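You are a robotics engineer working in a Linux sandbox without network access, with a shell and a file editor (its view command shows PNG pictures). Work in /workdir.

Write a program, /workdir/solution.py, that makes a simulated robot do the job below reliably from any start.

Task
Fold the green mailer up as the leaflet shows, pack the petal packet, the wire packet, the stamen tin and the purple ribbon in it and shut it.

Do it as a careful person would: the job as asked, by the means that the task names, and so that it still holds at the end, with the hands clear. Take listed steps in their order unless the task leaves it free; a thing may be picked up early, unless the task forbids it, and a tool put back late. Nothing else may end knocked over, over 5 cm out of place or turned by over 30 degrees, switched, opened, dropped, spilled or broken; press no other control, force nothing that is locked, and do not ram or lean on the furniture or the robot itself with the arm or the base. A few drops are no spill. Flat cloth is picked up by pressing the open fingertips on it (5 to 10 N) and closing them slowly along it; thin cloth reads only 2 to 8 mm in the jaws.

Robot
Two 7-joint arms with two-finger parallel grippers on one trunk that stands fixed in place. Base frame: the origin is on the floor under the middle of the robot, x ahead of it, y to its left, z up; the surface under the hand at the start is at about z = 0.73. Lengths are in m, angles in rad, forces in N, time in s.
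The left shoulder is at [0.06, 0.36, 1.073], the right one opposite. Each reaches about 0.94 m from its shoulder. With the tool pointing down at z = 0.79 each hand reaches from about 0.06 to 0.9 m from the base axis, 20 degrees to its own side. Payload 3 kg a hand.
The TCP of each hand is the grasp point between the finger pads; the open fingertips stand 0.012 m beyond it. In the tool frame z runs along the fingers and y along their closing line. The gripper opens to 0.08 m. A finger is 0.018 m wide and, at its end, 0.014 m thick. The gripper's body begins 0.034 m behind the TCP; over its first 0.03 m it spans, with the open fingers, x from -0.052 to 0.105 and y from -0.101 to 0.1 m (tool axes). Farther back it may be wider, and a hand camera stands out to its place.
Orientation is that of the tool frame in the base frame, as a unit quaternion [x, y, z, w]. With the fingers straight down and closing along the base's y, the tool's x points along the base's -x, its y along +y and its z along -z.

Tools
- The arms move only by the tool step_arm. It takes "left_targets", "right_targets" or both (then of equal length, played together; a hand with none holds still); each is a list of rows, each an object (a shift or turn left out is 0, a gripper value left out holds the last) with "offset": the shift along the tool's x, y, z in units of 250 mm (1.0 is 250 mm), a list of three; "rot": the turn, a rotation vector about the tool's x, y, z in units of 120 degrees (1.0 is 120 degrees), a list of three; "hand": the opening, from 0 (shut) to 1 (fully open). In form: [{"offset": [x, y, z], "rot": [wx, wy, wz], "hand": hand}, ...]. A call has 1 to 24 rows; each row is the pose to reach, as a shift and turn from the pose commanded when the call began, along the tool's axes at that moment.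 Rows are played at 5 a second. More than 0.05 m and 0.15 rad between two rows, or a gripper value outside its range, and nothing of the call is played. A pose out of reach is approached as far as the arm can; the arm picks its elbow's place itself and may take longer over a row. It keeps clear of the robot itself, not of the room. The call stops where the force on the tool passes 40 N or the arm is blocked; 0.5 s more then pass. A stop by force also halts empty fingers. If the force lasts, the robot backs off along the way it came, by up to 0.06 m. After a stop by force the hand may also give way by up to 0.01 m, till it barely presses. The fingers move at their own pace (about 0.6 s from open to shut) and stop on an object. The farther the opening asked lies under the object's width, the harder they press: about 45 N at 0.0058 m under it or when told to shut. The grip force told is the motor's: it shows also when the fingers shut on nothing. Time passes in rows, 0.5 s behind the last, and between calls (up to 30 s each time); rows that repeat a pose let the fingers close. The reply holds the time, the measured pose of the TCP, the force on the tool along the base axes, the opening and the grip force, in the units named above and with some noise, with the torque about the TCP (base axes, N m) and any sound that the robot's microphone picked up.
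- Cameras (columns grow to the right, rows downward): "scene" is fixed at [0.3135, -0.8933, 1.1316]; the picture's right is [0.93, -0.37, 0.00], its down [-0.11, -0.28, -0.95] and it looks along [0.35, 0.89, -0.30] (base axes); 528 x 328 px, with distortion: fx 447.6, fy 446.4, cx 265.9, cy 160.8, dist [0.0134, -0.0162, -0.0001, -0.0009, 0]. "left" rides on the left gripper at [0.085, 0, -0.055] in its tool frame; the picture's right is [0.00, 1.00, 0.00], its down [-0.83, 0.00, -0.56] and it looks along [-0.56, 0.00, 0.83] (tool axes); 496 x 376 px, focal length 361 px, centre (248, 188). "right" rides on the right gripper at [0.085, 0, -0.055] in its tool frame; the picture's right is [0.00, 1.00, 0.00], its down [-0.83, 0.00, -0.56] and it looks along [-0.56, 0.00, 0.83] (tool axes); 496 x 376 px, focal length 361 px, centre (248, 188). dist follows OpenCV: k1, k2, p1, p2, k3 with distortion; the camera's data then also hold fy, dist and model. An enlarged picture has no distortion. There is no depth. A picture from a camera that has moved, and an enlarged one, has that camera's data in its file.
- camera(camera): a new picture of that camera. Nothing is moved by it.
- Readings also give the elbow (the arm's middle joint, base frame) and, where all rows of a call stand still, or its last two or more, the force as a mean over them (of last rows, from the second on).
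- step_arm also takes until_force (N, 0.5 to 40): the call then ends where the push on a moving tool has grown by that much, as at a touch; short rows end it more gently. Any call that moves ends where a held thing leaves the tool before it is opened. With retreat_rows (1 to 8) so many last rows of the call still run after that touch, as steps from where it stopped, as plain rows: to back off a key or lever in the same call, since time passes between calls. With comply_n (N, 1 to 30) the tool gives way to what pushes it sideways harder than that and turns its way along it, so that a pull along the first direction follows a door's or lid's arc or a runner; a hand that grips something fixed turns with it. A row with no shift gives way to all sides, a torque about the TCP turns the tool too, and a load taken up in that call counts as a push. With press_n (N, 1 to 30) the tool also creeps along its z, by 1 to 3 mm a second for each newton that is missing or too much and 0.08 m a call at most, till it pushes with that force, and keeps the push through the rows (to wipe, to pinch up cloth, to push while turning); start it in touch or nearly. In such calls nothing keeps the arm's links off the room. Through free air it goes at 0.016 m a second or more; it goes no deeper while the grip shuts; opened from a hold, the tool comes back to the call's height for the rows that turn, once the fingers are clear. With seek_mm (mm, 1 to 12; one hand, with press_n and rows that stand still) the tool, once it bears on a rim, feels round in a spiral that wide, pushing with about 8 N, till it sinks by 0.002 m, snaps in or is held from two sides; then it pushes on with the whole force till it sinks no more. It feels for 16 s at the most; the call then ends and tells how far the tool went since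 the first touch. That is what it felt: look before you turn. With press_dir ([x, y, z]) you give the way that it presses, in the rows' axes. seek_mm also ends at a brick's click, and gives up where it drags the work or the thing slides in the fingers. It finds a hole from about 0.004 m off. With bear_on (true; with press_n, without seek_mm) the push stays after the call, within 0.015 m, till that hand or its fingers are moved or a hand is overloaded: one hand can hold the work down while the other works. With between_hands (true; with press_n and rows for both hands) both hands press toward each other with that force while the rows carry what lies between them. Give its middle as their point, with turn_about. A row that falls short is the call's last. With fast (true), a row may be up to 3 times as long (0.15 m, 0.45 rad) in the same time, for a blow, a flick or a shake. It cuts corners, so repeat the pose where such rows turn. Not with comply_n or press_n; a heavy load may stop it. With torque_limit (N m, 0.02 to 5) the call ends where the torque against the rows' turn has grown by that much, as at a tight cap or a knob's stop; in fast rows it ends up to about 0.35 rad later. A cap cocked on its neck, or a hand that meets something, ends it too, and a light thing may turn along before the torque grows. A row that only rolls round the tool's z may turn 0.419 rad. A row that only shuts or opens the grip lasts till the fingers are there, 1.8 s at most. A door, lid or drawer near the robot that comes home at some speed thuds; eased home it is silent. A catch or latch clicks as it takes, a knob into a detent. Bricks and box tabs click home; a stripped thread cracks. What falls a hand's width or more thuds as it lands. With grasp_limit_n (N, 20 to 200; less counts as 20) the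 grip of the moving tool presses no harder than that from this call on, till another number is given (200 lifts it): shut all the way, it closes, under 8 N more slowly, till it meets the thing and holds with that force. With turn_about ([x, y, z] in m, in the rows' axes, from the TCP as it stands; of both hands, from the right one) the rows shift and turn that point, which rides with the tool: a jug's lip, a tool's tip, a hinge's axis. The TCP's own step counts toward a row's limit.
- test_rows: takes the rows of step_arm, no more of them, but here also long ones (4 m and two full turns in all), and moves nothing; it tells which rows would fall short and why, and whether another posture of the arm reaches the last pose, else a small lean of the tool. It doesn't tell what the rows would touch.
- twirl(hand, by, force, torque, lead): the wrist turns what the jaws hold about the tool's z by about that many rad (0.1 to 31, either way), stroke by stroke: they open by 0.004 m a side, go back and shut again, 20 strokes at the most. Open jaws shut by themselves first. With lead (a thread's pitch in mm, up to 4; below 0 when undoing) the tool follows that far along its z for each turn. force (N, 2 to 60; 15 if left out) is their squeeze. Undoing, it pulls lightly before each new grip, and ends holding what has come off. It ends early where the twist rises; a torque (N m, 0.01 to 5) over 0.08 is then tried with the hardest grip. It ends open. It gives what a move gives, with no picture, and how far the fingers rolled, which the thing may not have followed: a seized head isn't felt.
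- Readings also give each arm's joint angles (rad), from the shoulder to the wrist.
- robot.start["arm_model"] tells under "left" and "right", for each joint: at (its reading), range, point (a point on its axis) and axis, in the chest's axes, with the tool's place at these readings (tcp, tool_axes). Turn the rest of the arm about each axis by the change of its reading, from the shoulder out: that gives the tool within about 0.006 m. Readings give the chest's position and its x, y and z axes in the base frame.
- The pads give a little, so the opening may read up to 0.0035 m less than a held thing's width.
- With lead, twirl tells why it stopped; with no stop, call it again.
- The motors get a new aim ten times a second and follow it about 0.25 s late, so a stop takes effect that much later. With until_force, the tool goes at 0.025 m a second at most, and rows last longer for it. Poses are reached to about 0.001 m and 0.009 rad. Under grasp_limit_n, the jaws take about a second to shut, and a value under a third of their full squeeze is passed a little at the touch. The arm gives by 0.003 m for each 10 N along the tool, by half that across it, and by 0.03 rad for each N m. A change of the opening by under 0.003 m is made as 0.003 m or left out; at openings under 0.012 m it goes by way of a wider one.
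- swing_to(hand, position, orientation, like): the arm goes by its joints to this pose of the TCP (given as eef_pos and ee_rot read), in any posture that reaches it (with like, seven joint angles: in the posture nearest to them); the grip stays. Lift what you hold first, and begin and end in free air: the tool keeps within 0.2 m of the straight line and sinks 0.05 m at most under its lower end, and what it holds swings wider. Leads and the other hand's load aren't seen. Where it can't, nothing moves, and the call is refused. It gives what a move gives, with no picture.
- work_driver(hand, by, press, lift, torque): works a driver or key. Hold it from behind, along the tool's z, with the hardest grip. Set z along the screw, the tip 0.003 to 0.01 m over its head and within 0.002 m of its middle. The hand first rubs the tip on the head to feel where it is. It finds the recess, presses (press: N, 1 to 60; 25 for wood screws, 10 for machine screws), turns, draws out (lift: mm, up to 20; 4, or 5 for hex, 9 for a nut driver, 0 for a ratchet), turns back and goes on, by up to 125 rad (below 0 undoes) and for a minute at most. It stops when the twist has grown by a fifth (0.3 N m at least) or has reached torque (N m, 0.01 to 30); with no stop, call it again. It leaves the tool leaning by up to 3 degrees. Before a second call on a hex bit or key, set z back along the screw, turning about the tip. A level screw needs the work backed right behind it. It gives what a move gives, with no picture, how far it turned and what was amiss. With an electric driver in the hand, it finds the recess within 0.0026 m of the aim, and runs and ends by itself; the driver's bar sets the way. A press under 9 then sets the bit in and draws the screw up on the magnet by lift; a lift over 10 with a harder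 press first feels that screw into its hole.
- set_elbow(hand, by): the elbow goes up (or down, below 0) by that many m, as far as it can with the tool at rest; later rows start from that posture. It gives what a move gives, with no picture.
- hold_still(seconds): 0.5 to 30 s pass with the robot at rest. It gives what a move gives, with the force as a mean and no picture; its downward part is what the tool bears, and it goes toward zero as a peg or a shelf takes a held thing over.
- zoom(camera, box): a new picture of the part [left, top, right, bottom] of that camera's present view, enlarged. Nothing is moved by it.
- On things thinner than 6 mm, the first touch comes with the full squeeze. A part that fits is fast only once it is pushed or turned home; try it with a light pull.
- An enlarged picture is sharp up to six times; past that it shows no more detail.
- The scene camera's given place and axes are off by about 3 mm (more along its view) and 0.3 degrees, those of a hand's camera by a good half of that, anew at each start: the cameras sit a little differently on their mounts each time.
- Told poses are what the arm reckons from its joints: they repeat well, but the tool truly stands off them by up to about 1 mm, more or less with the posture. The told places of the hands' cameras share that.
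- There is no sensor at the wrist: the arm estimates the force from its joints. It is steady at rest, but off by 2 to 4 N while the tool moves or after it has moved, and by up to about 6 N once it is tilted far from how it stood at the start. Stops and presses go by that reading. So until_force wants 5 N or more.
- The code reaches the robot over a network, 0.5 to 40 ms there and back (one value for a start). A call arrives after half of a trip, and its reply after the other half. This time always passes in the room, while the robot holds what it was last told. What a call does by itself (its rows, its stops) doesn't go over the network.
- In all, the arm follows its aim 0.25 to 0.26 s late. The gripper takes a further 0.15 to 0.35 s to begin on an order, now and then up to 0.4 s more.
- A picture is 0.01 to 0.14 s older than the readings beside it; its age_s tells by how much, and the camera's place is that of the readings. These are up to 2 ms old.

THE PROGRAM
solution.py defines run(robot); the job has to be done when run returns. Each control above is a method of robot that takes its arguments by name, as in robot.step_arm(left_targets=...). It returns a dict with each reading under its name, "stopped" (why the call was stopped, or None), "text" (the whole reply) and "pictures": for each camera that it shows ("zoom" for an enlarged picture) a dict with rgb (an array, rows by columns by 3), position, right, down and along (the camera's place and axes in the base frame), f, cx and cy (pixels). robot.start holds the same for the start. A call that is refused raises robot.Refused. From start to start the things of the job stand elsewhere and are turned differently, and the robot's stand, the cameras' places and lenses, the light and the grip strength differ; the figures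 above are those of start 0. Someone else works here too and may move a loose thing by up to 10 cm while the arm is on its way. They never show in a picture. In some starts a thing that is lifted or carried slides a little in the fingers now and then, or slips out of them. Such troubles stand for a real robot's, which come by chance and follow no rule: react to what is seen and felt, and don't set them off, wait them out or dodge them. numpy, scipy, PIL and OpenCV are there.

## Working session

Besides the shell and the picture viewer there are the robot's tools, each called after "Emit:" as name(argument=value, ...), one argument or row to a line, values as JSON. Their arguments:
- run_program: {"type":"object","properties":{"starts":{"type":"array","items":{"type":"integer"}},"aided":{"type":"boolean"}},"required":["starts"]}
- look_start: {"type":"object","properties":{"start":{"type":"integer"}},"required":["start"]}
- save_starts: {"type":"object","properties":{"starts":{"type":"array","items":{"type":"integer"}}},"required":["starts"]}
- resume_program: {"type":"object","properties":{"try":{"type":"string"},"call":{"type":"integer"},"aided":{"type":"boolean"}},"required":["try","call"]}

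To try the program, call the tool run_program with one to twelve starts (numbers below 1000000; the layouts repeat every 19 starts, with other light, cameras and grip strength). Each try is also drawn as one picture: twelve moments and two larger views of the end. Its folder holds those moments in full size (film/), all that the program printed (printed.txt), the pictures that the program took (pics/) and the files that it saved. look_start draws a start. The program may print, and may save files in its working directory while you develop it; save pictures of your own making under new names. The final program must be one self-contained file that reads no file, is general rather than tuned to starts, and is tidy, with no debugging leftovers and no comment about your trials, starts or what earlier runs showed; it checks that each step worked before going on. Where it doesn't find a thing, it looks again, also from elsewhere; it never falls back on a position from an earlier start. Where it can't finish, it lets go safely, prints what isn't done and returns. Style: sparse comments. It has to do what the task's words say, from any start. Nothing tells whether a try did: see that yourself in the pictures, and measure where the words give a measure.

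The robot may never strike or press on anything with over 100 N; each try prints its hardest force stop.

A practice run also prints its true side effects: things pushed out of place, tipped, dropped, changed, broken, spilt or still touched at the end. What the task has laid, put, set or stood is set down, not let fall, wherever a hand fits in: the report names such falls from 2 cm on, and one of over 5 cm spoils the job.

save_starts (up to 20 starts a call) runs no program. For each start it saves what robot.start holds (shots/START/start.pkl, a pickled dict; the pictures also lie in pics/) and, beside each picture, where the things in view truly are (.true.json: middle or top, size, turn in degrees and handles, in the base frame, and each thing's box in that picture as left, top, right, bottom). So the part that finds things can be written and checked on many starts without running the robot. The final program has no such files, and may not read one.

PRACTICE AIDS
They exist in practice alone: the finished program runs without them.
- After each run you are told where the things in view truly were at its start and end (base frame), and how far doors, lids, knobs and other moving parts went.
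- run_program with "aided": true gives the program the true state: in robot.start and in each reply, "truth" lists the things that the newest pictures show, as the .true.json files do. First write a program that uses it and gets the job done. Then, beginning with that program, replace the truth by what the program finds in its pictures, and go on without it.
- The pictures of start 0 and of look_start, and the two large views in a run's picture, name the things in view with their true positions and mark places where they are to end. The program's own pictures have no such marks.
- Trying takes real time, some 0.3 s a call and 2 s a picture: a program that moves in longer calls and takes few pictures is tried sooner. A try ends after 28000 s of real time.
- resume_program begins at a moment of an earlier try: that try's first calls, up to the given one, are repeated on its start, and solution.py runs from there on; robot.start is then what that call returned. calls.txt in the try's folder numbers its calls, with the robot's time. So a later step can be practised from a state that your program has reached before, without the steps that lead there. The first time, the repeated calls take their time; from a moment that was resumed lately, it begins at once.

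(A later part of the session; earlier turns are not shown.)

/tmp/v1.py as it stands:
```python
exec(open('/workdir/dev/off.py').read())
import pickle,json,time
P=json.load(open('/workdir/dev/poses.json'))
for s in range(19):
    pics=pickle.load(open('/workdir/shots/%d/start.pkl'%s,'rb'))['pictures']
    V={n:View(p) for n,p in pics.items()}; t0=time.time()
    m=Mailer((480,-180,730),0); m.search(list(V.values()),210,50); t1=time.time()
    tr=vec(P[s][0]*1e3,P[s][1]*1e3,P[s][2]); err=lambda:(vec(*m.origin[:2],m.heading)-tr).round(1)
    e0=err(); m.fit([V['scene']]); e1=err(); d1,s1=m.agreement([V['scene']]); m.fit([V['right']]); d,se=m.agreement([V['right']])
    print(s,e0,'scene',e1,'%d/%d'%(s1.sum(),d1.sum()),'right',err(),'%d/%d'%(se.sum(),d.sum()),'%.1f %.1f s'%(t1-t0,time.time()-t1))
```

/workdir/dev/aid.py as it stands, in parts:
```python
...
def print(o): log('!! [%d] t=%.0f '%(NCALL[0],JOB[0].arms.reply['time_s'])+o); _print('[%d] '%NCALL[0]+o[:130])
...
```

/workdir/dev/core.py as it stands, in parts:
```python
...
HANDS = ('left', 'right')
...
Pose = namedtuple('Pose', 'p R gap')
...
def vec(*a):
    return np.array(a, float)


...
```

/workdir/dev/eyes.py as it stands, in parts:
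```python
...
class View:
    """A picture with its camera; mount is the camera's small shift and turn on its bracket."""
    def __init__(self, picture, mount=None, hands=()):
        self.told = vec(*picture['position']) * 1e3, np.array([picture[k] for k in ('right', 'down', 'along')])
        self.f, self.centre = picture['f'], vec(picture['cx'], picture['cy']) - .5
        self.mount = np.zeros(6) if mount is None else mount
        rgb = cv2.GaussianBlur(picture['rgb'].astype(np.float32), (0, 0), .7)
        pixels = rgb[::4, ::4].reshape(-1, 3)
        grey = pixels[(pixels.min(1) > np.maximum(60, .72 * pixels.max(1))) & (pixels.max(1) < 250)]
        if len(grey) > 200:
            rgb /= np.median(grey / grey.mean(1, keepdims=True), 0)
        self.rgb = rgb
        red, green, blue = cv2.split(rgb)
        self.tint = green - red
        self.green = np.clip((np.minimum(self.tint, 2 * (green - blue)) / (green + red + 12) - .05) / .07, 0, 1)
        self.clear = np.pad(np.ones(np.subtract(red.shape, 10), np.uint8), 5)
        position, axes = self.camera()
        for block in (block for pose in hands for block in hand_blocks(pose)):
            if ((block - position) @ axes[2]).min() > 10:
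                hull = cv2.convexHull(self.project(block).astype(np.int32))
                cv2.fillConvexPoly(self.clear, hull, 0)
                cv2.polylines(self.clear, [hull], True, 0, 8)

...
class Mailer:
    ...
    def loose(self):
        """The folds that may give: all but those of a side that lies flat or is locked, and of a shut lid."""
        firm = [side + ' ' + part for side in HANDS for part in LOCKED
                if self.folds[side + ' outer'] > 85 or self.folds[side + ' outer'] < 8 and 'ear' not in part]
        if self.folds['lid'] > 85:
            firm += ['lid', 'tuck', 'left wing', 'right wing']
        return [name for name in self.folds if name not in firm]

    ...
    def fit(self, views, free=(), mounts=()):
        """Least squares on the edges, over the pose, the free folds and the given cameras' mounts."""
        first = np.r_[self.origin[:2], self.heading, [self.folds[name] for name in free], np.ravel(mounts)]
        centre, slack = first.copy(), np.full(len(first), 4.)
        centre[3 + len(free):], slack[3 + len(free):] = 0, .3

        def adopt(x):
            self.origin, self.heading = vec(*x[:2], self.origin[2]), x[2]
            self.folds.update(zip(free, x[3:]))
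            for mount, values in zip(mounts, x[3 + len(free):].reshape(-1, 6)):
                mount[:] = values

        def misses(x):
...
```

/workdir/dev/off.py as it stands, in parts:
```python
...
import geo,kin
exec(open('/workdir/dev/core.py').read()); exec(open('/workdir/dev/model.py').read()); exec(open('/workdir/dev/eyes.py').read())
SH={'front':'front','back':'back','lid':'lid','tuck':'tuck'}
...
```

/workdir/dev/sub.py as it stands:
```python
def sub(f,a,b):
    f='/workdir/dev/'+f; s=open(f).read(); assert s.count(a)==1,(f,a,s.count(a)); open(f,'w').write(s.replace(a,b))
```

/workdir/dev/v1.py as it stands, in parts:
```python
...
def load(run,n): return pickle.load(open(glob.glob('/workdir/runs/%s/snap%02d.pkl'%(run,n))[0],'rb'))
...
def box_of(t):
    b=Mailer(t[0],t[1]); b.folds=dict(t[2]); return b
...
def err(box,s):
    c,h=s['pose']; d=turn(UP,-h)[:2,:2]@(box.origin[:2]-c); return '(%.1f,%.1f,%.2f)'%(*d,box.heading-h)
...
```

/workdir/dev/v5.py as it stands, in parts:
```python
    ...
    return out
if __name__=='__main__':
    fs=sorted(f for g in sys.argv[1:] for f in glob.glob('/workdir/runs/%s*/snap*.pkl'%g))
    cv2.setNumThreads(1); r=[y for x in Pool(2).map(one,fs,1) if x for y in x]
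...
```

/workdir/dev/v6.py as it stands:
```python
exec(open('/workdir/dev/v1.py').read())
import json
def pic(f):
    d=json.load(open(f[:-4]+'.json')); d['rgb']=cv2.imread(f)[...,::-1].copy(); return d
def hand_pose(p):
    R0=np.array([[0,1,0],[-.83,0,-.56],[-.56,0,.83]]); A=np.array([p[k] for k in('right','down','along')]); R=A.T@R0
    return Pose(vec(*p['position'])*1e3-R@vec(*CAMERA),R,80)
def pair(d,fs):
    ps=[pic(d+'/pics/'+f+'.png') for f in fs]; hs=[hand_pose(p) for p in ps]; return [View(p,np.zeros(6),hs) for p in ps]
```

```bash
cd /workdir && cat > dev/v7.py <<'E'
# recalibrate with other priors and replay looks (pose only, true folds)
exec(open('/workdir/dev/v6.py').read())
import os
src=open('/workdir/dev/eyes.py').read()
exec(src.replace('slack[3 + len(free):] = 0, .3','slack[3 + len(free):] = 0, np.resize(SL, len(first)-3-len(free))'))
cv2.setNumThreads(1)
def prep(d):
    fs=sorted(f.split('/')[-1][:-4] for f in glob.glob(d+'/pics/*.png')); fs=[f for f in fs if not f.startswith('000') and 'scene' not in f]
    looks=[s for f in sorted(glob.glob(d+'/snap*.pkl')) if (s:=pickle.load(open(f,'rb')))['tag']=='look' and s['pose'][0] is not None]
    mounts={h:np.zeros(6) for h in HANDS}; cal=[]
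    for f in fs[2:9]:
        p=pic(d+'/pics/'+f+'.png'); cal.append(View(p,mounts[f[4:]],[hand_pose(p)]))
    first=pair(d,fs[2:4]); cal[0].clear,cal[1].clear=first[0].clear,first[1].clear
    L=[]
    for s in looks[1::2]:
        vs=[]
        for p,m,hs in s['views']:
            h=HANDS[int(np.argmin([np.linalg.norm(vec(*p['position'])*1e3-x[0]) for x in hs]))]
            vs.append(View(p,mounts[h],[Pose(*x) for x in hs]))
        if s['got']: L.append((s,vs))
    return looks[0],mounts,cal,L
def one(d):
    global SL
    s0,mounts,cal,L=prep(d); out=[]
    for SL in OPTS:
        for m in mounts.values(): m[:]=0
        b=box_of(s0['got']); b.fit(cal,mounts=list(mounts.values())); E=[]
        for s,vs in L:
            b=box_of(s['got']); b.fit(vs,b.loose()); E.append((len(vs),*eval(err(b,s))))
        out.append((np.array(E),np.r_[mounts['left'],mounts['right']].copy()))
    return out
OPTS=eval(sys.argv[1])
if __name__=='__main__':
    from multiprocessing import Pool
    ds=sorted(d for g in sys.argv[2:] for d in glob.glob('/workdir/runs/%s*'%g)); R=Pool(2).map(one,ds,1)
    for i,o in enumerate(OPTS):
        E=np.vstack([r[i][0] for r in R]); print(o,*['n%d rms %s mean %s max %s'%(n,np.sqrt((E[E[:,0]==n,1:]**2).mean(0)).round(2),E[E[:,0]==n,1:].mean(0).round(2),abs(E[E[:,0]==n,1:]).max(0)) for n in(1,2)])
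        M=np.array([r[i][1] for r in R]); print('   mount mean',M.mean(0).round(1),'sd',M.std(0).round(1))
E
time python3 dev/v7.py "[.15,.3,.6,1.2]" 080 081 083 086
```

```text
0.15 n1 rms [1.11 1.5  0.26] mean [ 0.43  0.29 -0.06] max [3.5  5.3  0.76] n2 rms [0.93 1.   0.17] mean [0.09 0.45 0.01] max [3.  4.3 0.6]
   mount mean [-0.   0.  -0.2  0.1  0.   0.   0.2  0.  -0.1  0.1 -0.2  0. ] sd [0.6 0.5 0.5 0.4 0.5 0.2 0.7 0.6 0.6 0.4 0.6 0.1]
0.3 n1 rms [0.91 1.25 0.25] mean [ 0.38  0.28 -0.05] max [2.8  4.1  0.76] n2 rms [0.77 0.85 0.15] mean [ 0.03  0.48 -0.  ] max [2.9  2.6  0.42]
   mount mean [ 0.  -0.1 -0.5  0.2  0.1  0.1  0.2 -0.  -0.4  0.1 -0.3  0.1] sd [0.8 0.7 1.1 0.5 0.7 0.6 0.9 0.8 1.7 0.6 0.8 0.4]
0.6 n1 rms [0.88 1.19 0.23] mean [ 0.38  0.28 -0.03] max [2.8  3.9  0.74] n2 rms [0.74 0.87 0.15] mean [ 0.04  0.52 -0.  ] max [2.9  2.1  0.47]
   mount mean [ 0.  -0.2 -0.7  0.3  0.1  0.3  0.1 -0.1 -0.5  0.2 -0.5  0.2] sd [1.  1.1 1.6 0.6 0.8 1.1 1.  1.1 2.1 0.7 1.  0.7]
1.2 n1 rms [0.89 1.19 0.22] mean [0.41 0.3  0.  ] max [2.8  3.9  0.76] n2 rms [0.73 0.91 0.16] mean [0.06 0.56 0.02] max [2.9  1.9  0.52]
   mount mean [-0.  -0.4 -0.8  0.4 -0.1  0.5 -0.1 -0.1 -0.6  0.2 -0.7  0.4] sd [1.2 1.5 1.8 1.  1.1 1.4 1.2 1.4 2.3 1.  1.3 1. ]
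real	1m17.883s
user	2m28.118s
sys	0m1.689s
```

```bash
cd /workdir && python3 - <<'E'
exec(open('/workdir/dev/sub.py').read())
sub('eyes.py',"slack[3 + len(free):] = 0, .3","slack[3 + len(free):] = 0, .6")
E
dev/b
```

```text
(no output)
```

Emit:
run_program(
  starts=[50,51,52,53,54,55,56,57,58,59],
  aided=true,
)

```text
start 50: the program ran to its end; ended at 659 s after 347 calls; force stops 1, the hardest at 40 N; side effects: none; picture: runs/087_start50/film.png
truly, at the start (base frame, m): green mailer middle [0.411, -0.261, 0.731], turned -108.0 degrees; petal packet middle [0.644, 0.086, 0.745], turned -94.0 degrees; green mailer inside top [0.415, -0.262, 0.733], turned -108.0 degrees; wire packet middle [0.559, 0.092, 0.744], turned -94.0 degrees; stamen tin middle [0.653, 0.226, 0.745], turned 176.0 degrees; purple ribbon middle [0.568, 0.231, 0.745], turned -4.0 degrees; green mailer back wall middle [0.493, -0.288, 0.731], turned to -0.0 degrees (shut 90.0, open 0.0); green mailer lid middle [0.572, -0.314, 0.731], turned to -0.0 degrees (shut 90.0, open 0.0); green mailer left back ear middle [0.528, -0.176, 0.731], turned to 0.0 degrees (shut 90.0, open 0.0); green mailer left lid wing middle [0.606, -0.214, 0.731], turned to 0.0 degrees (shut 90.0, open 0.0); green mailer tuck flap middle [0.648, -0.34, 0.731], turned to -0.0 degrees (shut 90.0, open 0.0); parts board middle [0.608, 0.149, 0.733], turned 176.0 degrees; green mailer right lid wing middle [0.539, -0.415, 0.731], turned to 0.0 degrees (shut 90.0, open 0.0); green mailer left outer wall middle [0.451, -0.142, 0.731], turned to -0.0 degrees (shut 90.0, open 0.0); green mailer right back ear middle [0.454, -0.399, 0.731], turned to 0.0 degrees (shut 90.0, open 0.0);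 green mailer left wall top middle [0.461, -0.111, 0.731], turned to 0.0 degrees (shut 90.0, open 0.0)
truly, at the end (base frame, m): green mailer middle [0.509, -0.23, 0.731], turned -90.0 degrees; green mailer left wall top middle [0.509, -0.138, 0.789], turned to 93.5 degrees (shut 90.0, open 0.0); green mailer right wall top middle [0.509, -0.323, 0.79], turned to 88.2 degrees (shut 90.0, open 0.0); green mailer left outer wall middle [0.509, -0.134, 0.761], turned to 89.5 degrees (shut 90.0, open 0.0); green mailer left lid wing middle [0.509, -0.148, 0.768], turned to 94.3 degrees (shut 90.0, open 0.0); green mailer right outer wall middle [0.509, -0.326, 0.761], turned to 89.5 degrees (shut 90.0, open 0.0); green mailer right lid wing middle [0.508, -0.313, 0.768], turned to 95.3 degrees (shut 90.0, open 0.0); green mailer right inner wall middle [0.509, -0.319, 0.761], turned to 91.1 degrees (shut 90.0, open 0.0); green mailer left inner wall middle [0.509, -0.142, 0.761], turned to 85.8 degrees (shut 90.0, open 0.0); parts board middle [0.608, 0.149, 0.733], turned 176.0 degrees; green mailer lid middle [0.509, -0.23, 0.789], turned to 89.4 degrees (shut 90.0, open 0.0); green mailer tuck flap middle [0.455, -0.23, 0.763], turned to 90.2 degrees (shut 90.0, open 0.0); green mailer front wall middle [0.452, -0.23, 0.76], turned to 89.2 degrees (shut 90.0, open 0.0); green mailer back wall middle [0.565, -0.231, 0.761], turned to 91.2 degrees (shut 90.0, open 0.0)
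truly, parts that move: green mailer back wall turns from 90 (shut) to 0 (open) degrees: -0 at the start, -0 to 160.3 on the way, 91.2 at the end; green mailer lid turns from 90 (shut) to 0 (open) degrees: -0 at the start, -5.3 to 89.4 on the way, 89.4 at the end; green mailer left back ear turns from 90 (shut) to 0 (open) degrees: 0 at the start, -72.1 to 155.9 on the way, 89.5 at the end; green mailer left lid wing turns from 90 (shut) to 0 (open) degrees: 0 at the start, 0 to 158.6 on the way, 94.3 at the end; green mailer tuck flap turns from 90 (shut) to 0 (open) degrees: -0 at the start, -0 to 104 on the way, 90.2 at the end; green mailer right lid wing turns from 90 (shut) to 0 (open) degrees: 0 at the start, 0 to 160.5 on the way, 95.3 at the end; green mailer left outer wall turns from 90 (shut) to 0 (open) degrees: -0 at the start, -0 to 90.4 on the way, 89.5 at the end; green mailer right back ear turns from 90 (shut) to 0 (open) degrees: 0 at the start, -72.1 to 153 on the way, 89.5 at the end
[31] trying to lift the front wall: a hand was stopped: stopped in row 4 (left hand): the force on the tool passed its limit at 40 N (t
[228] trying to pack the wire packet: it was moved
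[347] The mailer is folded, packed and shut.

start 51: the program ran to its end; ended at 718 s after 380 calls; force stops 0; side effects: none; picture: runs/087_start51/film.png
truly, at the start (base frame, m): green mailer middle [0.42, -0.12, 0.731], turned -90.0 degrees; petal packet middle [0.396, 0.345, 0.745], turned 83.0 degrees; green mailer inside top [0.424, -0.12, 0.733], turned -90.0 degrees; wire packet middle [0.481, 0.335, 0.744], turned 83.0 degrees; stamen tin middle [0.38, 0.206, 0.745], turned -7.0 degrees; purple ribbon middle [0.464, 0.196, 0.745], turned 173.0 degrees; parts board middle [0.429, 0.281, 0.733], turned -7.0 degrees; green mailer back wall middle [0.505, -0.121, 0.731], turned to -0.0 degrees (shut 90.0, open 0.0); green mailer left back ear middle [0.505, -0.003, 0.731], turned to 0.0 degrees (shut 90.0, open 0.0); green mailer left outer wall middle [0.42, 0.005, 0.731], turned to -0.0 degrees (shut 90.0, open 0.0); green mailer left wall top middle [0.421, 0.037, 0.731], turned to 0.0 degrees (shut 90.0, open 0.0); green mailer left lid wing middle [0.591, -0.015, 0.731], turned to 0.0 degrees (shut 90.0, open 0.0); green mailer lid middle [0.589, -0.121, 0.731], turned to -0.0 degrees (shut 90.0, open 0.0); green mailer left inner wall middle [0.421, 0.069, 0.731], turned to 0.0 degrees (shut 90.0, open 0.0); green mailer front wall middle [0.335, -0.12, 0.731], turned to 0.0 degrees (shut 90.0, open 0.0); green mailer left front ear middle [0.336, -0.003, 0.731], turned to -0.0 degrees (shut 90.0, open 0.0)
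truly, at the end (base frame, m): green mailer left wall top middle [0.51, -0.127, 0.789], turned to 93.5 degrees (shut 90.0, open 0.0); green mailer right wall top middle [0.509, -0.313, 0.79], turned to 86.9 degrees (shut 90.0, open 0.0); green mailer left outer wall middle [0.51, -0.124, 0.761], turned to 89.5 degrees (shut 90.0, open 0.0); green mailer right outer wall middle [0.509, -0.316, 0.761], turned to 89.5 degrees (shut 90.0, open 0.0); green mailer left lid wing middle [0.51, -0.137, 0.767], turned to 94.2 degrees (shut 90.0, open 0.0); green mailer right lid wing middle [0.509, -0.302, 0.767], turned to 95.5 degrees (shut 90.0, open 0.0); green mailer right inner wall middle [0.509, -0.309, 0.761], turned to 92.4 degrees (shut 90.0, open 0.0); green mailer left inner wall middle [0.51, -0.131, 0.761], turned to 85.8 degrees (shut 90.0, open 0.0); green mailer lid middle [0.51, -0.22, 0.788], turned to 90.2 degrees (shut 90.0, open 0.0); green mailer tuck flap middle [0.456, -0.22, 0.761], turned to 89.4 degrees (shut 90.0, open 0.0); green mailer front wall middle [0.453, -0.22, 0.76], turned to 89.2 degrees (shut 90.0, open 0.0); green mailer back wall middle [0.565, -0.221, 0.761], turned to 91.2 degrees (shut 90.0, open 0.0); leaflet middle [0.842, 0.0, 0.863], turned -90.0 degrees; parts board middle [0.429, 0.281, 0.733], turned -7.0 degrees
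truly, parts that move: green mailer back wall turns from 90 (shut) to 0 (open) degrees: -0 at the start, -0 to 160.4 on the way, 91.2 at the end; green mailer left back ear turns from 90 (shut) to 0 (open) degrees: 0 at the start, -72.4 to 156.1 on the way, 89.5 at the end; green mailer left outer wall turns from 90 (shut) to 0 (open) degrees: -0 at the start, -0 to 90.4 on the way, 89.5 at the end; green mailer left wall top turns from 90 (shut) to 0 (open) degrees: 0 at the start, -0.5 to 98.3 on the way, 93.5 at the end; green mailer left lid wing turns from 90 (shut) to 0 (open) degrees: 0 at the start, 0 to 158.6 on the way, 94.2 at the end; green mailer lid turns from 90 (shut) to 0 (open) degrees: -0 at the start, -5.2 to 90.2 on the way, 90.2 at the end; green mailer left inner wall turns from 90 (shut) to 0 (open) degrees: 0 at the start, 0 to 108.7 on the way, 85.8 at the end; green mailer front wall turns from 90 (shut) to 0 (open) degrees: 0 at the start, -2.3 to 142.6 on the way, 89.2 at the end
[274] trying to pack the stamen tin: an arm cannot follow its way
[380] The mailer is folded, packed and shut.

start 52: the program ran to its end; ended at 669 s after 359 calls; force stops 0; side effects: none; picture: runs/087_start52/film.png
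truly, at the start (base frame, m): green mailer middle [0.395, -0.201, 0.731], turned -75.0 degrees; petal packet middle [0.615, 0.079, 0.745], turned -162.0 degrees; green mailer inside top [0.399, -0.2, 0.733], turned -75.0 degrees; wire packet middle [0.589, 0.16, 0.744], turned -162.0 degrees; stamen tin middle [0.748, 0.122, 0.745], turned 108.0 degrees; purple ribbon middle [0.722, 0.203, 0.745], turned -72.0 degrees; green mailer right lid wing middle [0.587, -0.257, 0.731], turned to 0.0 degrees (shut 90.0, open 0.0); green mailer right back ear middle [0.507, -0.292, 0.731], turned to 0.0 degrees (shut 90.0, open 0.0); green mailer lid middle [0.558, -0.156, 0.731], turned to -0.0 degrees (shut 90.0, open 0.0); green mailer back wall middle [0.478, -0.178, 0.731], turned to -0.0 degrees (shut 90.0, open 0.0); green mailer tuck flap middle [0.636, -0.134, 0.731], turned to -0.0 degrees (shut 90.0, open 0.0); green mailer right outer wall middle [0.428, -0.321, 0.731], turned to -0.0 degrees (shut 90.0, open 0.0); green mailer right wall top middle [0.437, -0.353, 0.731], turned to 0.0 degrees (shut 90.0, open 0.0); parts board middle [0.66, 0.136, 0.733], turned 108.0 degrees; green mailer right inner wall middle [0.445, -0.383, 0.731], turned to 0.0 degrees (shut 90.0, open 0.0); green mailer left lid wing middle [0.531, -0.054, 0.731], turned to 0.0 degrees (shut 90.0, open 0.0)
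truly, at the end (base frame, m): green mailer left wall top middle [0.514, -0.143, 0.789], turned to 93.3 degrees (shut 90.0, open 0.0); green mailer right wall top middle [0.517, -0.329, 0.79], turned to 87.8 degrees (shut 90.0, open 0.0); green mailer left outer wall middle [0.514, -0.14, 0.761], turned to 89.5 degrees (shut 90.0, open 0.0); green mailer right outer wall middle [0.517, -0.332, 0.761], turned to 89.5 degrees (shut 90.0, open 0.0); green mailer left lid wing middle [0.514, -0.153, 0.768], turned to 94.6 degrees (shut 90.0, open 0.0); green mailer right lid wing middle [0.516, -0.318, 0.768], turned to 96.0 degrees (shut 90.0, open 0.0); green mailer right inner wall middle [0.517, -0.325, 0.761], turned to 91.5 degrees (shut 90.0, open 0.0); green mailer left inner wall middle [0.514, -0.147, 0.761], turned to 86.0 degrees (shut 90.0, open 0.0); green mailer lid middle [0.516, -0.236, 0.789], turned to 89.2 degrees (shut 90.0, open 0.0); parts board middle [0.66, 0.136, 0.733], turned 108.0 degrees; green mailer tuck flap middle [0.462, -0.237, 0.763], turned to 90.3 degrees (shut 90.0, open 0.0); green mailer back wall middle [0.572, -0.235, 0.761], turned to 91.2 degrees (shut 90.0, open 0.0); green mailer front wall middle [0.459, -0.237, 0.76], turned to 89.2 degrees (shut 90.0, open 0.0); leaflet middle [0.839, -0.375, 0.863], turned -100.0 degrees
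truly, parts that move: green mailer right lid wing turns from 90 (shut) to 0 (open) degrees: 0 at the start, 0 to 161.5 on the way, 96 at the end; green mailer right back ear turns from 90 (shut) to 0 (open) degrees: 0 at the start, -71.4 to 155.5 on the way, 89.5 at the end; green mailer lid turns from 90 (shut) to 0 (open) degrees: -0 at the start, -3.9 to 89.2 on the way, 89.2 at the end; green mailer back wall turns from 90 (shut) to 0 (open) degrees: -0 at the start, -0 to 160.1 on the way, 91.2 at the end; green mailer tuck flap turns from 90 (shut) to 0 (open) degrees: -0 at the start, -0 to 109.9 on the way, 90.3 at the end; green mailer right outer wall turns from 90 (shut) to 0 (open) degrees: -0 at the start, -0 to 90 on the way, 89.5 at the end; green mailer right wall top turns from 90 (shut) to 0 (open) degrees: 0 at the start, 0 to 97.9 on the way, 87.8 at the end; green mailer right inner wall turns from 90 (shut) to 0 (open) degrees: 0 at the start, 0 to 108 on the way, 91.5 at the end
[88] trying to fold the front wall: an arm cannot follow its way
[359] The mailer is folded, packed and shut.

start 53: the program ran to its end; ended at 623 s after 320 calls; force stops 0; side effects: none; picture: runs/087_start53/film.png
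truly, at the start (base frame, m): green mailer middle [0.496, -0.225, 0.731], turned -74.0 degrees; petal packet middle [0.674, 0.201, 0.745], turned -16.0 degrees; green mailer inside top [0.5, -0.224, 0.733], turned -74.0 degrees; wire packet middle [0.65, 0.119, 0.744], turned -16.0 degrees; stamen tin middle [0.539, 0.24, 0.745], turned -106.0 degrees; purple ribbon middle [0.516, 0.158, 0.745], turned 74.0 degrees; parts board middle [0.605, 0.179, 0.733], turned -106.0 degrees; green mailer back wall middle [0.578, -0.201, 0.731], turned to -0.0 degrees (shut 90.0, open 0.0); green mailer right back ear middle [0.609, -0.314, 0.731], turned to 0.0 degrees (shut 90.0, open 0.0); green mailer right outer wall middle [0.53, -0.345, 0.731], turned to -0.0 degrees (shut 90.0, open 0.0); green mailer lid middle [0.659, -0.178, 0.731], turned to -0.0 degrees (shut 90.0, open 0.0); green mailer right wall top middle [0.539, -0.376, 0.731], turned to 0.0 degrees (shut 90.0, open 0.0); green mailer front wall middle [0.414, -0.248, 0.731], turned to -0.0 degrees (shut 90.0, open 0.0); green mailer right lid wing middle [0.689, -0.279, 0.731], turned to 0.0 degrees (shut 90.0, open 0.0); green mailer right front ear middle [0.447, -0.361, 0.731], turned to -0.0 degrees (shut 90.0, open 0.0); green mailer left back ear middle [0.544, -0.089, 0.731], turned to 0.0 degrees (shut 90.0, open 0.0)
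truly, at the end (base frame, m): green mailer left wall top middle [0.514, -0.128, 0.789], turned to 93.6 degrees (shut 90.0, open 0.0); green mailer right wall top middle [0.513, -0.313, 0.79], turned to 87.3 degrees (shut 90.0, open 0.0); green mailer left lid wing middle [0.513, -0.138, 0.768], turned to 94.9 degrees (shut 90.0, open 0.0); green mailer left outer wall middle [0.514, -0.124, 0.761], turned to 89.5 degrees (shut 90.0, open 0.0); green mailer right lid wing middle [0.512, -0.304, 0.768], turned to 93.3 degrees (shut 90.0, open 0.0); green mailer right outer wall middle [0.513, -0.316, 0.761], turned to 89.5 degrees (shut 90.0, open 0.0); green mailer left inner wall middle [0.514, -0.131, 0.761], turned to 85.7 degrees (shut 90.0, open 0.0); green mailer right inner wall middle [0.513, -0.309, 0.761], turned to 91.9 degrees (shut 90.0, open 0.0); green mailer lid middle [0.514, -0.22, 0.79], turned to 88.7 degrees (shut 90.0, open 0.0); parts board middle [0.605, 0.179, 0.733], turned -106.0 degrees; green mailer tuck flap middle [0.459, -0.22, 0.764], turned to 90.9 degrees (shut 90.0, open 0.0); green mailer back wall middle [0.569, -0.221, 0.761], turned to 91.2 degrees (shut 90.0, open 0.0); green mailer front wall middle [0.456, -0.22, 0.76], turned to 89.1 degrees (shut 90.0, open 0.0)
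truly, parts that move: green mailer back wall turns from 90 (shut) to 0 (open) degrees: -0 at the start, -0 to 160.1 on the way, 91.2 at the end; green mailer right back ear turns from 90 (shut) to 0 (open) degrees: 0 at the start, -71.4 to 154.9 on the way, 89.5 at the end; green mailer right outer wall turns from 90 (shut) to 0 (open) degrees: -0 at the start, -0 to 90.3 on the way, 89.5 at the end; green mailer lid turns from 90 (shut) to 0 (open) degrees: -0 at the start, -4.4 to 88.7 on the way, 88.7 at the end; green mailer right wall top turns from 90 (shut) to 0 (open) degrees: 0 at the start, 0 to 97.9 on the way, 87.3 at the end; green mailer front wall turns from 90 (shut) to 0 (open) degrees: -0 at the start, -2.1 to 141.1 on the way, 89.1 at the end; green mailer right lid wing turns from 90 (shut) to 0 (open) degrees: 0 at the start, 0 to 159.7 on the way, 93.3 at the end; green mailer right front ear turns from 90 (shut) to 0 (open) degrees: -0 at the start, -13 to 147 on the way, 89.5 at the end
[320] The mailer is folded, packed and shut.

start 54: the program ran to its end; ended at 643 s after 336 calls; force stops 1, the hardest at 40 N; side effects: none; picture: runs/087_start54/film.png
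truly, at the start (base frame, m): green mailer middle [0.536, -0.187, 0.731], turned -86.0 degrees; petal packet middle [0.84, 0.08, 0.745], turned -87.0 degrees; green mailer inside top [0.54, -0.187, 0.733], turned -86.0 degrees; wire packet middle [0.755, 0.075, 0.744], turned -87.0 degrees; stamen tin middle [0.833, 0.22, 0.745], turned -177.0 degrees; purple ribbon middle [0.748, 0.215, 0.745], turned 3.0 degrees; green mailer left inner wall middle [0.523, 0.002, 0.731], turned to 0.0 degrees (shut 90.0, open 0.0); green mailer right outer wall middle [0.545, -0.312, 0.731], turned to -0.0 degrees (shut 90.0, open 0.0); parts board middle [0.797, 0.138, 0.733], turned -177.0 degrees; green mailer right back ear middle [0.629, -0.298, 0.731], turned to 0.0 degrees (shut 90.0, open 0.0); green mailer right wall top middle [0.548, -0.344, 0.731], turned to 0.0 degrees (shut 90.0, open 0.0); green mailer back wall middle [0.622, -0.181, 0.731], turned to -0.0 degrees (shut 90.0, open 0.0); green mailer right front ear middle [0.461, -0.31, 0.731], turned to -0.0 degrees (shut 90.0, open 0.0); green mailer right inner wall middle [0.55, -0.376, 0.731], turned to 0.0 degrees (shut 90.0, open 0.0); green mailer left wall top middle [0.525, -0.03, 0.731], turned to 0.0 degrees (shut 90.0, open 0.0); green mailer front wall middle [0.451, -0.193, 0.731], turned to -0.0 degrees (shut 90.0, open 0.0)
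truly, at the end (base frame, m): green mailer left wall top middle [0.511, -0.148, 0.789], turned to 93.7 degrees (shut 90.0, open 0.0); green mailer right wall top middle [0.507, -0.333, 0.79], turned to 87.3 degrees (shut 90.0, open 0.0); green mailer left outer wall middle [0.511, -0.144, 0.761], turned to 89.5 degrees (shut 90.0, open 0.0); green mailer left lid wing middle [0.51, -0.158, 0.767], turned to 94.4 degrees (shut 90.0, open 0.0); green mailer right outer wall middle [0.507, -0.336, 0.761], turned to 89.5 degrees (shut 90.0, open 0.0); green mailer right lid wing middle [0.507, -0.323, 0.767], turned to 95.4 degrees (shut 90.0, open 0.0); green mailer left inner wall middle [0.511, -0.151, 0.761], turned to 85.6 degrees (shut 90.0, open 0.0); green mailer right inner wall middle [0.507, -0.329, 0.761], turned to 92.0 degrees (shut 90.0, open 0.0); green mailer lid middle [0.509, -0.24, 0.789], turned to 89.8 degrees (shut 90.0, open 0.0); green mailer tuck flap middle [0.455, -0.239, 0.762], turned to 89.8 degrees (shut 90.0, open 0.0); green mailer front wall middle [0.452, -0.239, 0.76], turned to 89.2 degrees (shut 90.0, open 0.0); green mailer back wall middle [0.565, -0.242, 0.761], turned to 91.2 degrees (shut 90.0, open 0.0); parts board middle [0.797, 0.138, 0.733], turned -177.0 degrees
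truly, parts that move: green mailer left inner wall turns from 90 (shut) to 0 (open) degrees: 0 at the start, 0 to 108.7 on the way, 85.6 at the end; green mailer right outer wall turns from 90 (shut) to 0 (open) degrees: -0 at the start, -0 to 90.4 on the way, 89.5 at the end; green mailer right back ear turns from 90 (shut) to 0 (open) degrees: 0 at the start, -72.4 to 150.2 on the way, 89.5 at the end; green mailer right wall top turns from 90 (shut) to 0 (open) degrees: 0 at the start, 0 to 98.1 on the way, 87.3 at the end; green mailer back wall turns from 90 (shut) to 0 (open) degrees: -0 at the start, -0 to 160.4 on the way, 91.2 at the end; green mailer right front ear turns from 90 (shut) to 0 (open) degrees: -0 at the start, -17.3 to 148.6 on the way, 89.5 at the end; green mailer right inner wall turns from 90 (shut) to 0 (open) degrees: 0 at the start, 0 to 98.5 on the way, 92 at the end; green mailer left wall top turns from 90 (shut) to 0 (open) degrees: 0 at the start, -0.5 to 98.3 on the way, 93.7 at the end
[27] trying to lift the front wall: a hand was stopped: stopped in row 1 (right hand): the force on the tool passed its limit at 40 N (
[336] The mailer is folded, packed and shut.

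start 55: the program ran to its end; ended at 688 s after 364 calls; force stops 0; side effects: none; picture: runs/087_start55/film.png
truly, at the start (base frame, m): green mailer middle [0.511, -0.173, 0.731], turned -108.0 degrees; petal packet middle [0.616, 0.2, 0.745], turned 162.0 degrees; green mailer inside top [0.515, -0.174, 0.733], turned -108.0 degrees; wire packet middle [0.643, 0.28, 0.744], turned 162.0 degrees; stamen tin middle [0.749, 0.155, 0.745], turned 72.0 degrees; purple ribbon middle [0.776, 0.236, 0.745], turned -108.0 degrees; parts board middle [0.685, 0.219, 0.733], turned 72.0 degrees; green mailer left lid wing middle [0.706, -0.124, 0.731], turned to 0.0 degrees (shut 90.0, open 0.0); green mailer lid middle [0.673, -0.224, 0.731], turned to -0.0 degrees (shut 90.0, open 0.0); green mailer left back ear middle [0.627, -0.087, 0.731], turned to 0.0 degrees (shut 90.0, open 0.0); green mailer back wall middle [0.593, -0.199, 0.731], turned to -0.0 degrees (shut 90.0, open 0.0); green mailer tuck flap middle [0.749, -0.249, 0.731], turned to -0.0 degrees (shut 90.0, open 0.0); green mailer left outer wall middle [0.549, -0.054, 0.731], turned to -0.0 degrees (shut 90.0, open 0.0); green mailer left wall top middle [0.559, -0.023, 0.731], turned to 0.0 degrees (shut 90.0, open 0.0); green mailer right lid wing middle [0.642, -0.326, 0.731], turned to 0.0 degrees (shut 90.0, open 0.0); green mailer left inner wall middle [0.569, 0.007, 0.731], turned to 0.0 degrees (shut 90.0, open 0.0)
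truly, at the end (base frame, m): green mailer left wall top middle [0.509, -0.129, 0.789], turned to 93.5 degrees (shut 90.0, open 0.0); green mailer right wall top middle [0.507, -0.314, 0.79], turned to 87.3 degrees (shut 90.0, open 0.0); green mailer left outer wall middle [0.509, -0.125, 0.761], turned to 89.5 degrees (shut 90.0, open 0.0); green mailer left lid wing middle [0.509, -0.139, 0.767], turned to 95.9 degrees (shut 90.0, open 0.0); green mailer right outer wall middle [0.507, -0.317, 0.761], turned to 89.5 degrees (shut 90.0, open 0.0); green mailer right lid wing middle [0.507, -0.304, 0.767], turned to 94.5 degrees (shut 90.0, open 0.0); green mailer left inner wall middle [0.509, -0.132, 0.761], turned to 85.8 degrees (shut 90.0, open 0.0); green mailer right inner wall middle [0.507, -0.31, 0.761], turned to 92.0 degrees (shut 90.0, open 0.0); green mailer lid middle [0.508, -0.221, 0.788], turned to 90.0 degrees (shut 90.0, open 0.0); green mailer tuck flap middle [0.454, -0.221, 0.762], turned to 89.6 degrees (shut 90.0, open 0.0); green mailer back wall middle [0.564, -0.222, 0.761], turned to 91.1 degrees (shut 90.0, open 0.0); green mailer front wall middle [0.451, -0.221, 0.76], turned to 89.2 degrees (shut 90.0, open 0.0); parts board middle [0.685, 0.219, 0.733], turned 72.0 degrees
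truly, parts that move: green mailer left lid wing turns from 90 (shut) to 0 (open) degrees: 0 at the start, 0 to 161.4 on the way, 95.9 at the end; green mailer lid turns from 90 (shut) to 0 (open) degrees: -0 at the start, -4.6 to 90 on the way, 90 at the end; green mailer left back ear turns from 90 (shut) to 0 (open) degrees: 0 at the start, -72.3 to 157.6 on the way, 89.5 at the end; green mailer back wall turns from 90 (shut) to 0 (open) degrees: -0 at the start, -0 to 160.4 on the way, 91.1 at the end; green mailer tuck flap turns from 90 (shut) to 0 (open) degrees: -0 at the start, -0 to 105 on the way, 89.6 at the end; green mailer left outer wall turns from 90 (shut) to 0 (open) degrees: -0 at the start, -0 to 90.4 on the way, 89.5 at the end; green mailer left wall top turns from 90 (shut) to 0 (open) degrees: 0 at the start, -0.5 to 98.2 on the way, 93.5 at the end; green mailer right lid wing turns from 90 (shut) to 0 (open) degrees: 0 at the start, 0 to 159.2 on the way, 94.5 at the end
[285] trying to pack the purple ribbon: it was moved
[364] The mailer is folded, packed and shut.

start 56: the program ran to its end; ended at 669 s after 344 calls; force stops 0; side effects: none; picture: runs/087_start56/film.png
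truly, at the start (base frame, m): green mailer middle [0.428, -0.243, 0.731], turned -65.0 degrees; petal packet middle [0.606, 0.288, 0.745], turned 66.0 degrees; green mailer inside top [0.432, -0.241, 0.733], turned -65.0 degrees; wire packet middle [0.684, 0.253, 0.744], turned 66.0 degrees; stamen tin middle [0.549, 0.161, 0.745], turned -24.0 degrees; purple ribbon middle [0.626, 0.126, 0.745], turned 156.0 degrees; parts board middle [0.618, 0.217, 0.733], turned -24.0 degrees; green mailer right lid wing middle [0.627, -0.266, 0.731], turned to 0.0 degrees (shut 90.0, open 0.0); green mailer lid middle [0.581, -0.171, 0.731], turned to -0.0 degrees (shut 90.0, open 0.0); green mailer back wall middle [0.505, -0.206, 0.731], turned to -0.0 degrees (shut 90.0, open 0.0); green mailer right back ear middle [0.554, -0.313, 0.731], turned to 0.0 degrees (shut 90.0, open 0.0); green mailer tuck flap middle [0.654, -0.136, 0.731], turned to -0.0 degrees (shut 90.0, open 0.0); green mailer left lid wing middle [0.537, -0.075, 0.731], turned to 0.0 degrees (shut 90.0, open 0.0); green mailer right outer wall middle [0.481, -0.356, 0.731], turned to -0.0 degrees (shut 90.0, open 0.0); green mailer right wall top middle [0.495, -0.385, 0.731], turned to 0.0 degrees (shut 90.0, open 0.0); green mailer left back ear middle [0.454, -0.101, 0.731], turned to 0.0 degrees (shut 90.0, open 0.0)
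truly, at the end (base frame, m): green mailer right wall top middle [0.513, -0.311, 0.79], turned to 86.7 degrees (shut 90.0, open 0.0); green mailer left wall top middle [0.512, -0.126, 0.789], turned to 93.1 degrees (shut 90.0, open 0.0); green mailer left lid wing middle [0.512, -0.134, 0.768], turned to 90.5 degrees (shut 90.0, open 0.0); green mailer left outer wall middle [0.512, -0.122, 0.761], turned to 89.5 degrees (shut 90.0, open 0.0); green mailer right outer wall middle [0.513, -0.314, 0.761], turned to 89.5 degrees (shut 90.0, open 0.0); green mailer right lid wing middle [0.513, -0.301, 0.768], turned to 93.9 degrees (shut 90.0, open 0.0); green mailer right inner wall middle [0.513, -0.307, 0.761], turned to 92.6 degrees (shut 90.0, open 0.0); green mailer left inner wall middle [0.512, -0.129, 0.761], turned to 86.2 degrees (shut 90.0, open 0.0); green mailer lid middle [0.513, -0.218, 0.789], turned to 89.2 degrees (shut 90.0, open 0.0); green mailer tuck flap middle [0.459, -0.218, 0.763], turned to 90.4 degrees (shut 90.0, open 0.0); green mailer back wall middle [0.569, -0.218, 0.761], turned to 91.2 degrees (shut 90.0, open 0.0); green mailer front wall middle [0.456, -0.219, 0.76], turned to 89.2 degrees (shut 90.0, open 0.0); parts board middle [0.618, 0.217, 0.733], turned -24.0 degrees
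truly, parts that move: green mailer right lid wing turns from 90 (shut) to 0 (open) degrees: 0 at the start, 0 to 160.6 on the way, 93.9 at the end; green mailer lid turns from 90 (shut) to 0 (open) degrees: -0 at the start, -4.5 to 89.2 on the way, 89.2 at the end; green mailer back wall turns from 90 (shut) to 0 (open) degrees: -0 at the start, -0 to 160.2 on the way, 91.2 at the end; green mailer right back ear turns from 90 (shut) to 0 (open) degrees: 0 at the start, -71.7 to 154.8 on the way, 89.5 at the end; green mailer tuck flap turns from 90 (shut) to 0 (open) degrees: -0 at the start, -0 to 107.8 on the way, 90.4 at the end; green mailer left lid wing turns from 90 (shut) to 0 (open) degrees: 0 at the start, 0 to 159.6 on the way, 90.5 at the end; green mailer right outer wall turns from 90 (shut) to 0 (open) degrees: -0 at the start, -0 to 90.4 on the way, 89.5 at the end; green mailer right wall top turns from 90 (shut) to 0 (open) degrees: 0 at the start, -0.1 to 97.3 on the way, 86.7 at the end
[344] The mailer is folded, packed and shut.

start 57: the program ran to its end; ended at 655 s after 341 calls; force stops 0; side effects: none; picture: runs/087_start57/film.png
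truly, at the start (base frame, m): green mailer middle [0.522, -0.161, 0.731], turned -87.0 degrees; petal packet middle [0.67, 0.237, 0.745], turned 120.0 degrees; green mailer inside top [0.526, -0.161, 0.733], turned -87.0 degrees; wire packet middle [0.743, 0.28, 0.744], turned 120.0 degrees; stamen tin middle [0.741, 0.116, 0.745], turned 30.0 degrees; purple ribbon middle [0.814, 0.159, 0.745], turned -150.0 degrees; green mailer back wall middle [0.608, -0.156, 0.731], turned to -0.0 degrees (shut 90.0, open 0.0); green mailer lid middle [0.691, -0.151, 0.731], turned to -0.0 degrees (shut 90.0, open 0.0); green mailer left back ear middle [0.599, -0.039, 0.731], turned to 0.0 degrees (shut 90.0, open 0.0); green mailer left lid wing middle [0.686, -0.046, 0.731], turned to 0.0 degrees (shut 90.0, open 0.0); green mailer right back ear middle [0.613, -0.273, 0.731], turned to 0.0 degrees (shut 90.0, open 0.0); green mailer right lid wing middle [0.698, -0.257, 0.731], turned to 0.0 degrees (shut 90.0, open 0.0); green mailer left outer wall middle [0.515, -0.037, 0.731], turned to -0.0 degrees (shut 90.0, open 0.0); green mailer tuck flap middle [0.771, -0.147, 0.731], turned to -0.0 degrees (shut 90.0, open 0.0); green mailer right outer wall middle [0.529, -0.286, 0.731], turned to -0.0 degrees (shut 90.0, open 0.0); green mailer left wall top middle [0.513, -0.004, 0.731], turned to 0.0 degrees (shut 90.0, open 0.0)
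truly, at the end (base frame, m): green mailer right wall top middle [0.509, -0.312, 0.79], turned to 87.8 degrees (shut 90.0, open 0.0); green mailer left wall top middle [0.509, -0.127, 0.789], turned to 93.1 degrees (shut 90.0, open 0.0); green mailer right outer wall middle [0.509, -0.316, 0.761], turned to 89.5 degrees (shut 90.0, open 0.0); green mailer left outer wall middle [0.509, -0.123, 0.761], turned to 89.5 degrees (shut 90.0, open 0.0); green mailer right lid wing middle [0.509, -0.302, 0.767], turned to 95.7 degrees (shut 90.0, open 0.0); green mailer left lid wing middle [0.509, -0.137, 0.767], turned to 94.4 degrees (shut 90.0, open 0.0); green mailer right inner wall middle [0.509, -0.308, 0.761], turned to 91.4 degrees (shut 90.0, open 0.0); green mailer left inner wall middle [0.509, -0.131, 0.761], turned to 86.2 degrees (shut 90.0, open 0.0); green mailer lid middle [0.509, -0.219, 0.788], turned to 90.4 degrees (shut 90.0, open 0.0); green mailer tuck flap middle [0.455, -0.22, 0.761], turned to 89.2 degrees (shut 90.0, open 0.0); green mailer back wall middle [0.565, -0.219, 0.761], turned to 91.2 degrees (shut 90.0, open 0.0); green mailer front wall middle [0.452, -0.22, 0.76], turned to 89.2 degrees (shut 90.0, open 0.0); parts board middle [0.735, 0.206, 0.733], turned 30.0 degrees
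truly, parts that move: green mailer back wall turns from 90 (shut) to 0 (open) degrees: -0 at the start, -0 to 159.8 on the way, 91.2 at the end; green mailer lid turns from 90 (shut) to 0 (open) degrees: -0 at the start, -4 to 90.4 on the way, 90.4 at the end; green mailer left back ear turns from 90 (shut) to 0 (open) degrees: 0 at the start, -70.3 to 157.6 on the way, 89.5 at the end; green mailer left lid wing turns from 90 (shut) to 0 (open) degrees: 0 at the start, 0 to 159.1 on the way, 94.4 at the end; green mailer right back ear turns from 90 (shut) to 0 (open) degrees: 0 at the start, -70.3 to 156.7 on the way, 89.5 at the end; green mailer right lid wing turns from 90 (shut) to 0 (open) degrees: 0 at the start, 0 to 161.1 on the way, 95.7 at the end; green mailer left outer wall turns from 90 (shut) to 0 (open) degrees: -0 at the start, -0 to 90.4 on the way, 89.5 at the end; green mailer tuck flap turns from 90 (shut) to 0 (open) degrees: -0 at the start, -0 to 106.8 on the way, 89.2 at the end
[341] The mailer is folded, packed and shut.

start 58: the program ran to its end; ended at 628 s after 324 calls; force stops 0; side effects: none; picture: runs/087_start58/film.png
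truly, at the start (base frame, m): green mailer middle [0.545, -0.167, 0.731], turned -71.0 degrees; petal packet middle [0.514, 0.221, 0.745], turned 114.0 degrees; green mailer inside top [0.549, -0.166, 0.733], turned -71.0 degrees; wire packet middle [0.592, 0.255, 0.744], turned 114.0 degrees; stamen tin middle [0.571, 0.093, 0.745], turned 24.0 degrees; purple ribbon middle [0.649, 0.127, 0.745], turned -156.0 degrees; parts board middle [0.575, 0.182, 0.733], turned 24.0 degrees; green mailer right outer wall middle [0.585, -0.286, 0.731], turned to -0.0 degrees (shut 90.0, open 0.0); green mailer right wall top middle [0.595, -0.316, 0.731], turned to 0.0 degrees (shut 90.0, open 0.0); green mailer right front ear middle [0.503, -0.305, 0.731], turned to -0.0 degrees (shut 90.0, open 0.0); green mailer right back ear middle [0.662, -0.252, 0.731], turned to 0.0 degrees (shut 90.0, open 0.0); green mailer right inner wall middle [0.605, -0.347, 0.731], turned to 0.0 degrees (shut 90.0, open 0.0); green mailer front wall middle [0.464, -0.194, 0.731], turned to 0.0 degrees (shut 90.0, open 0.0); green mailer back wall middle [0.626, -0.14, 0.731], turned to -0.0 degrees (shut 90.0, open 0.0); green mailer right lid wing middle [0.74, -0.213, 0.731], turned to 0.0 degrees (shut 90.0, open 0.0); green mailer left inner wall middle [0.485, 0.012, 0.731], turned to 0.0 degrees (shut 90.0, open 0.0)
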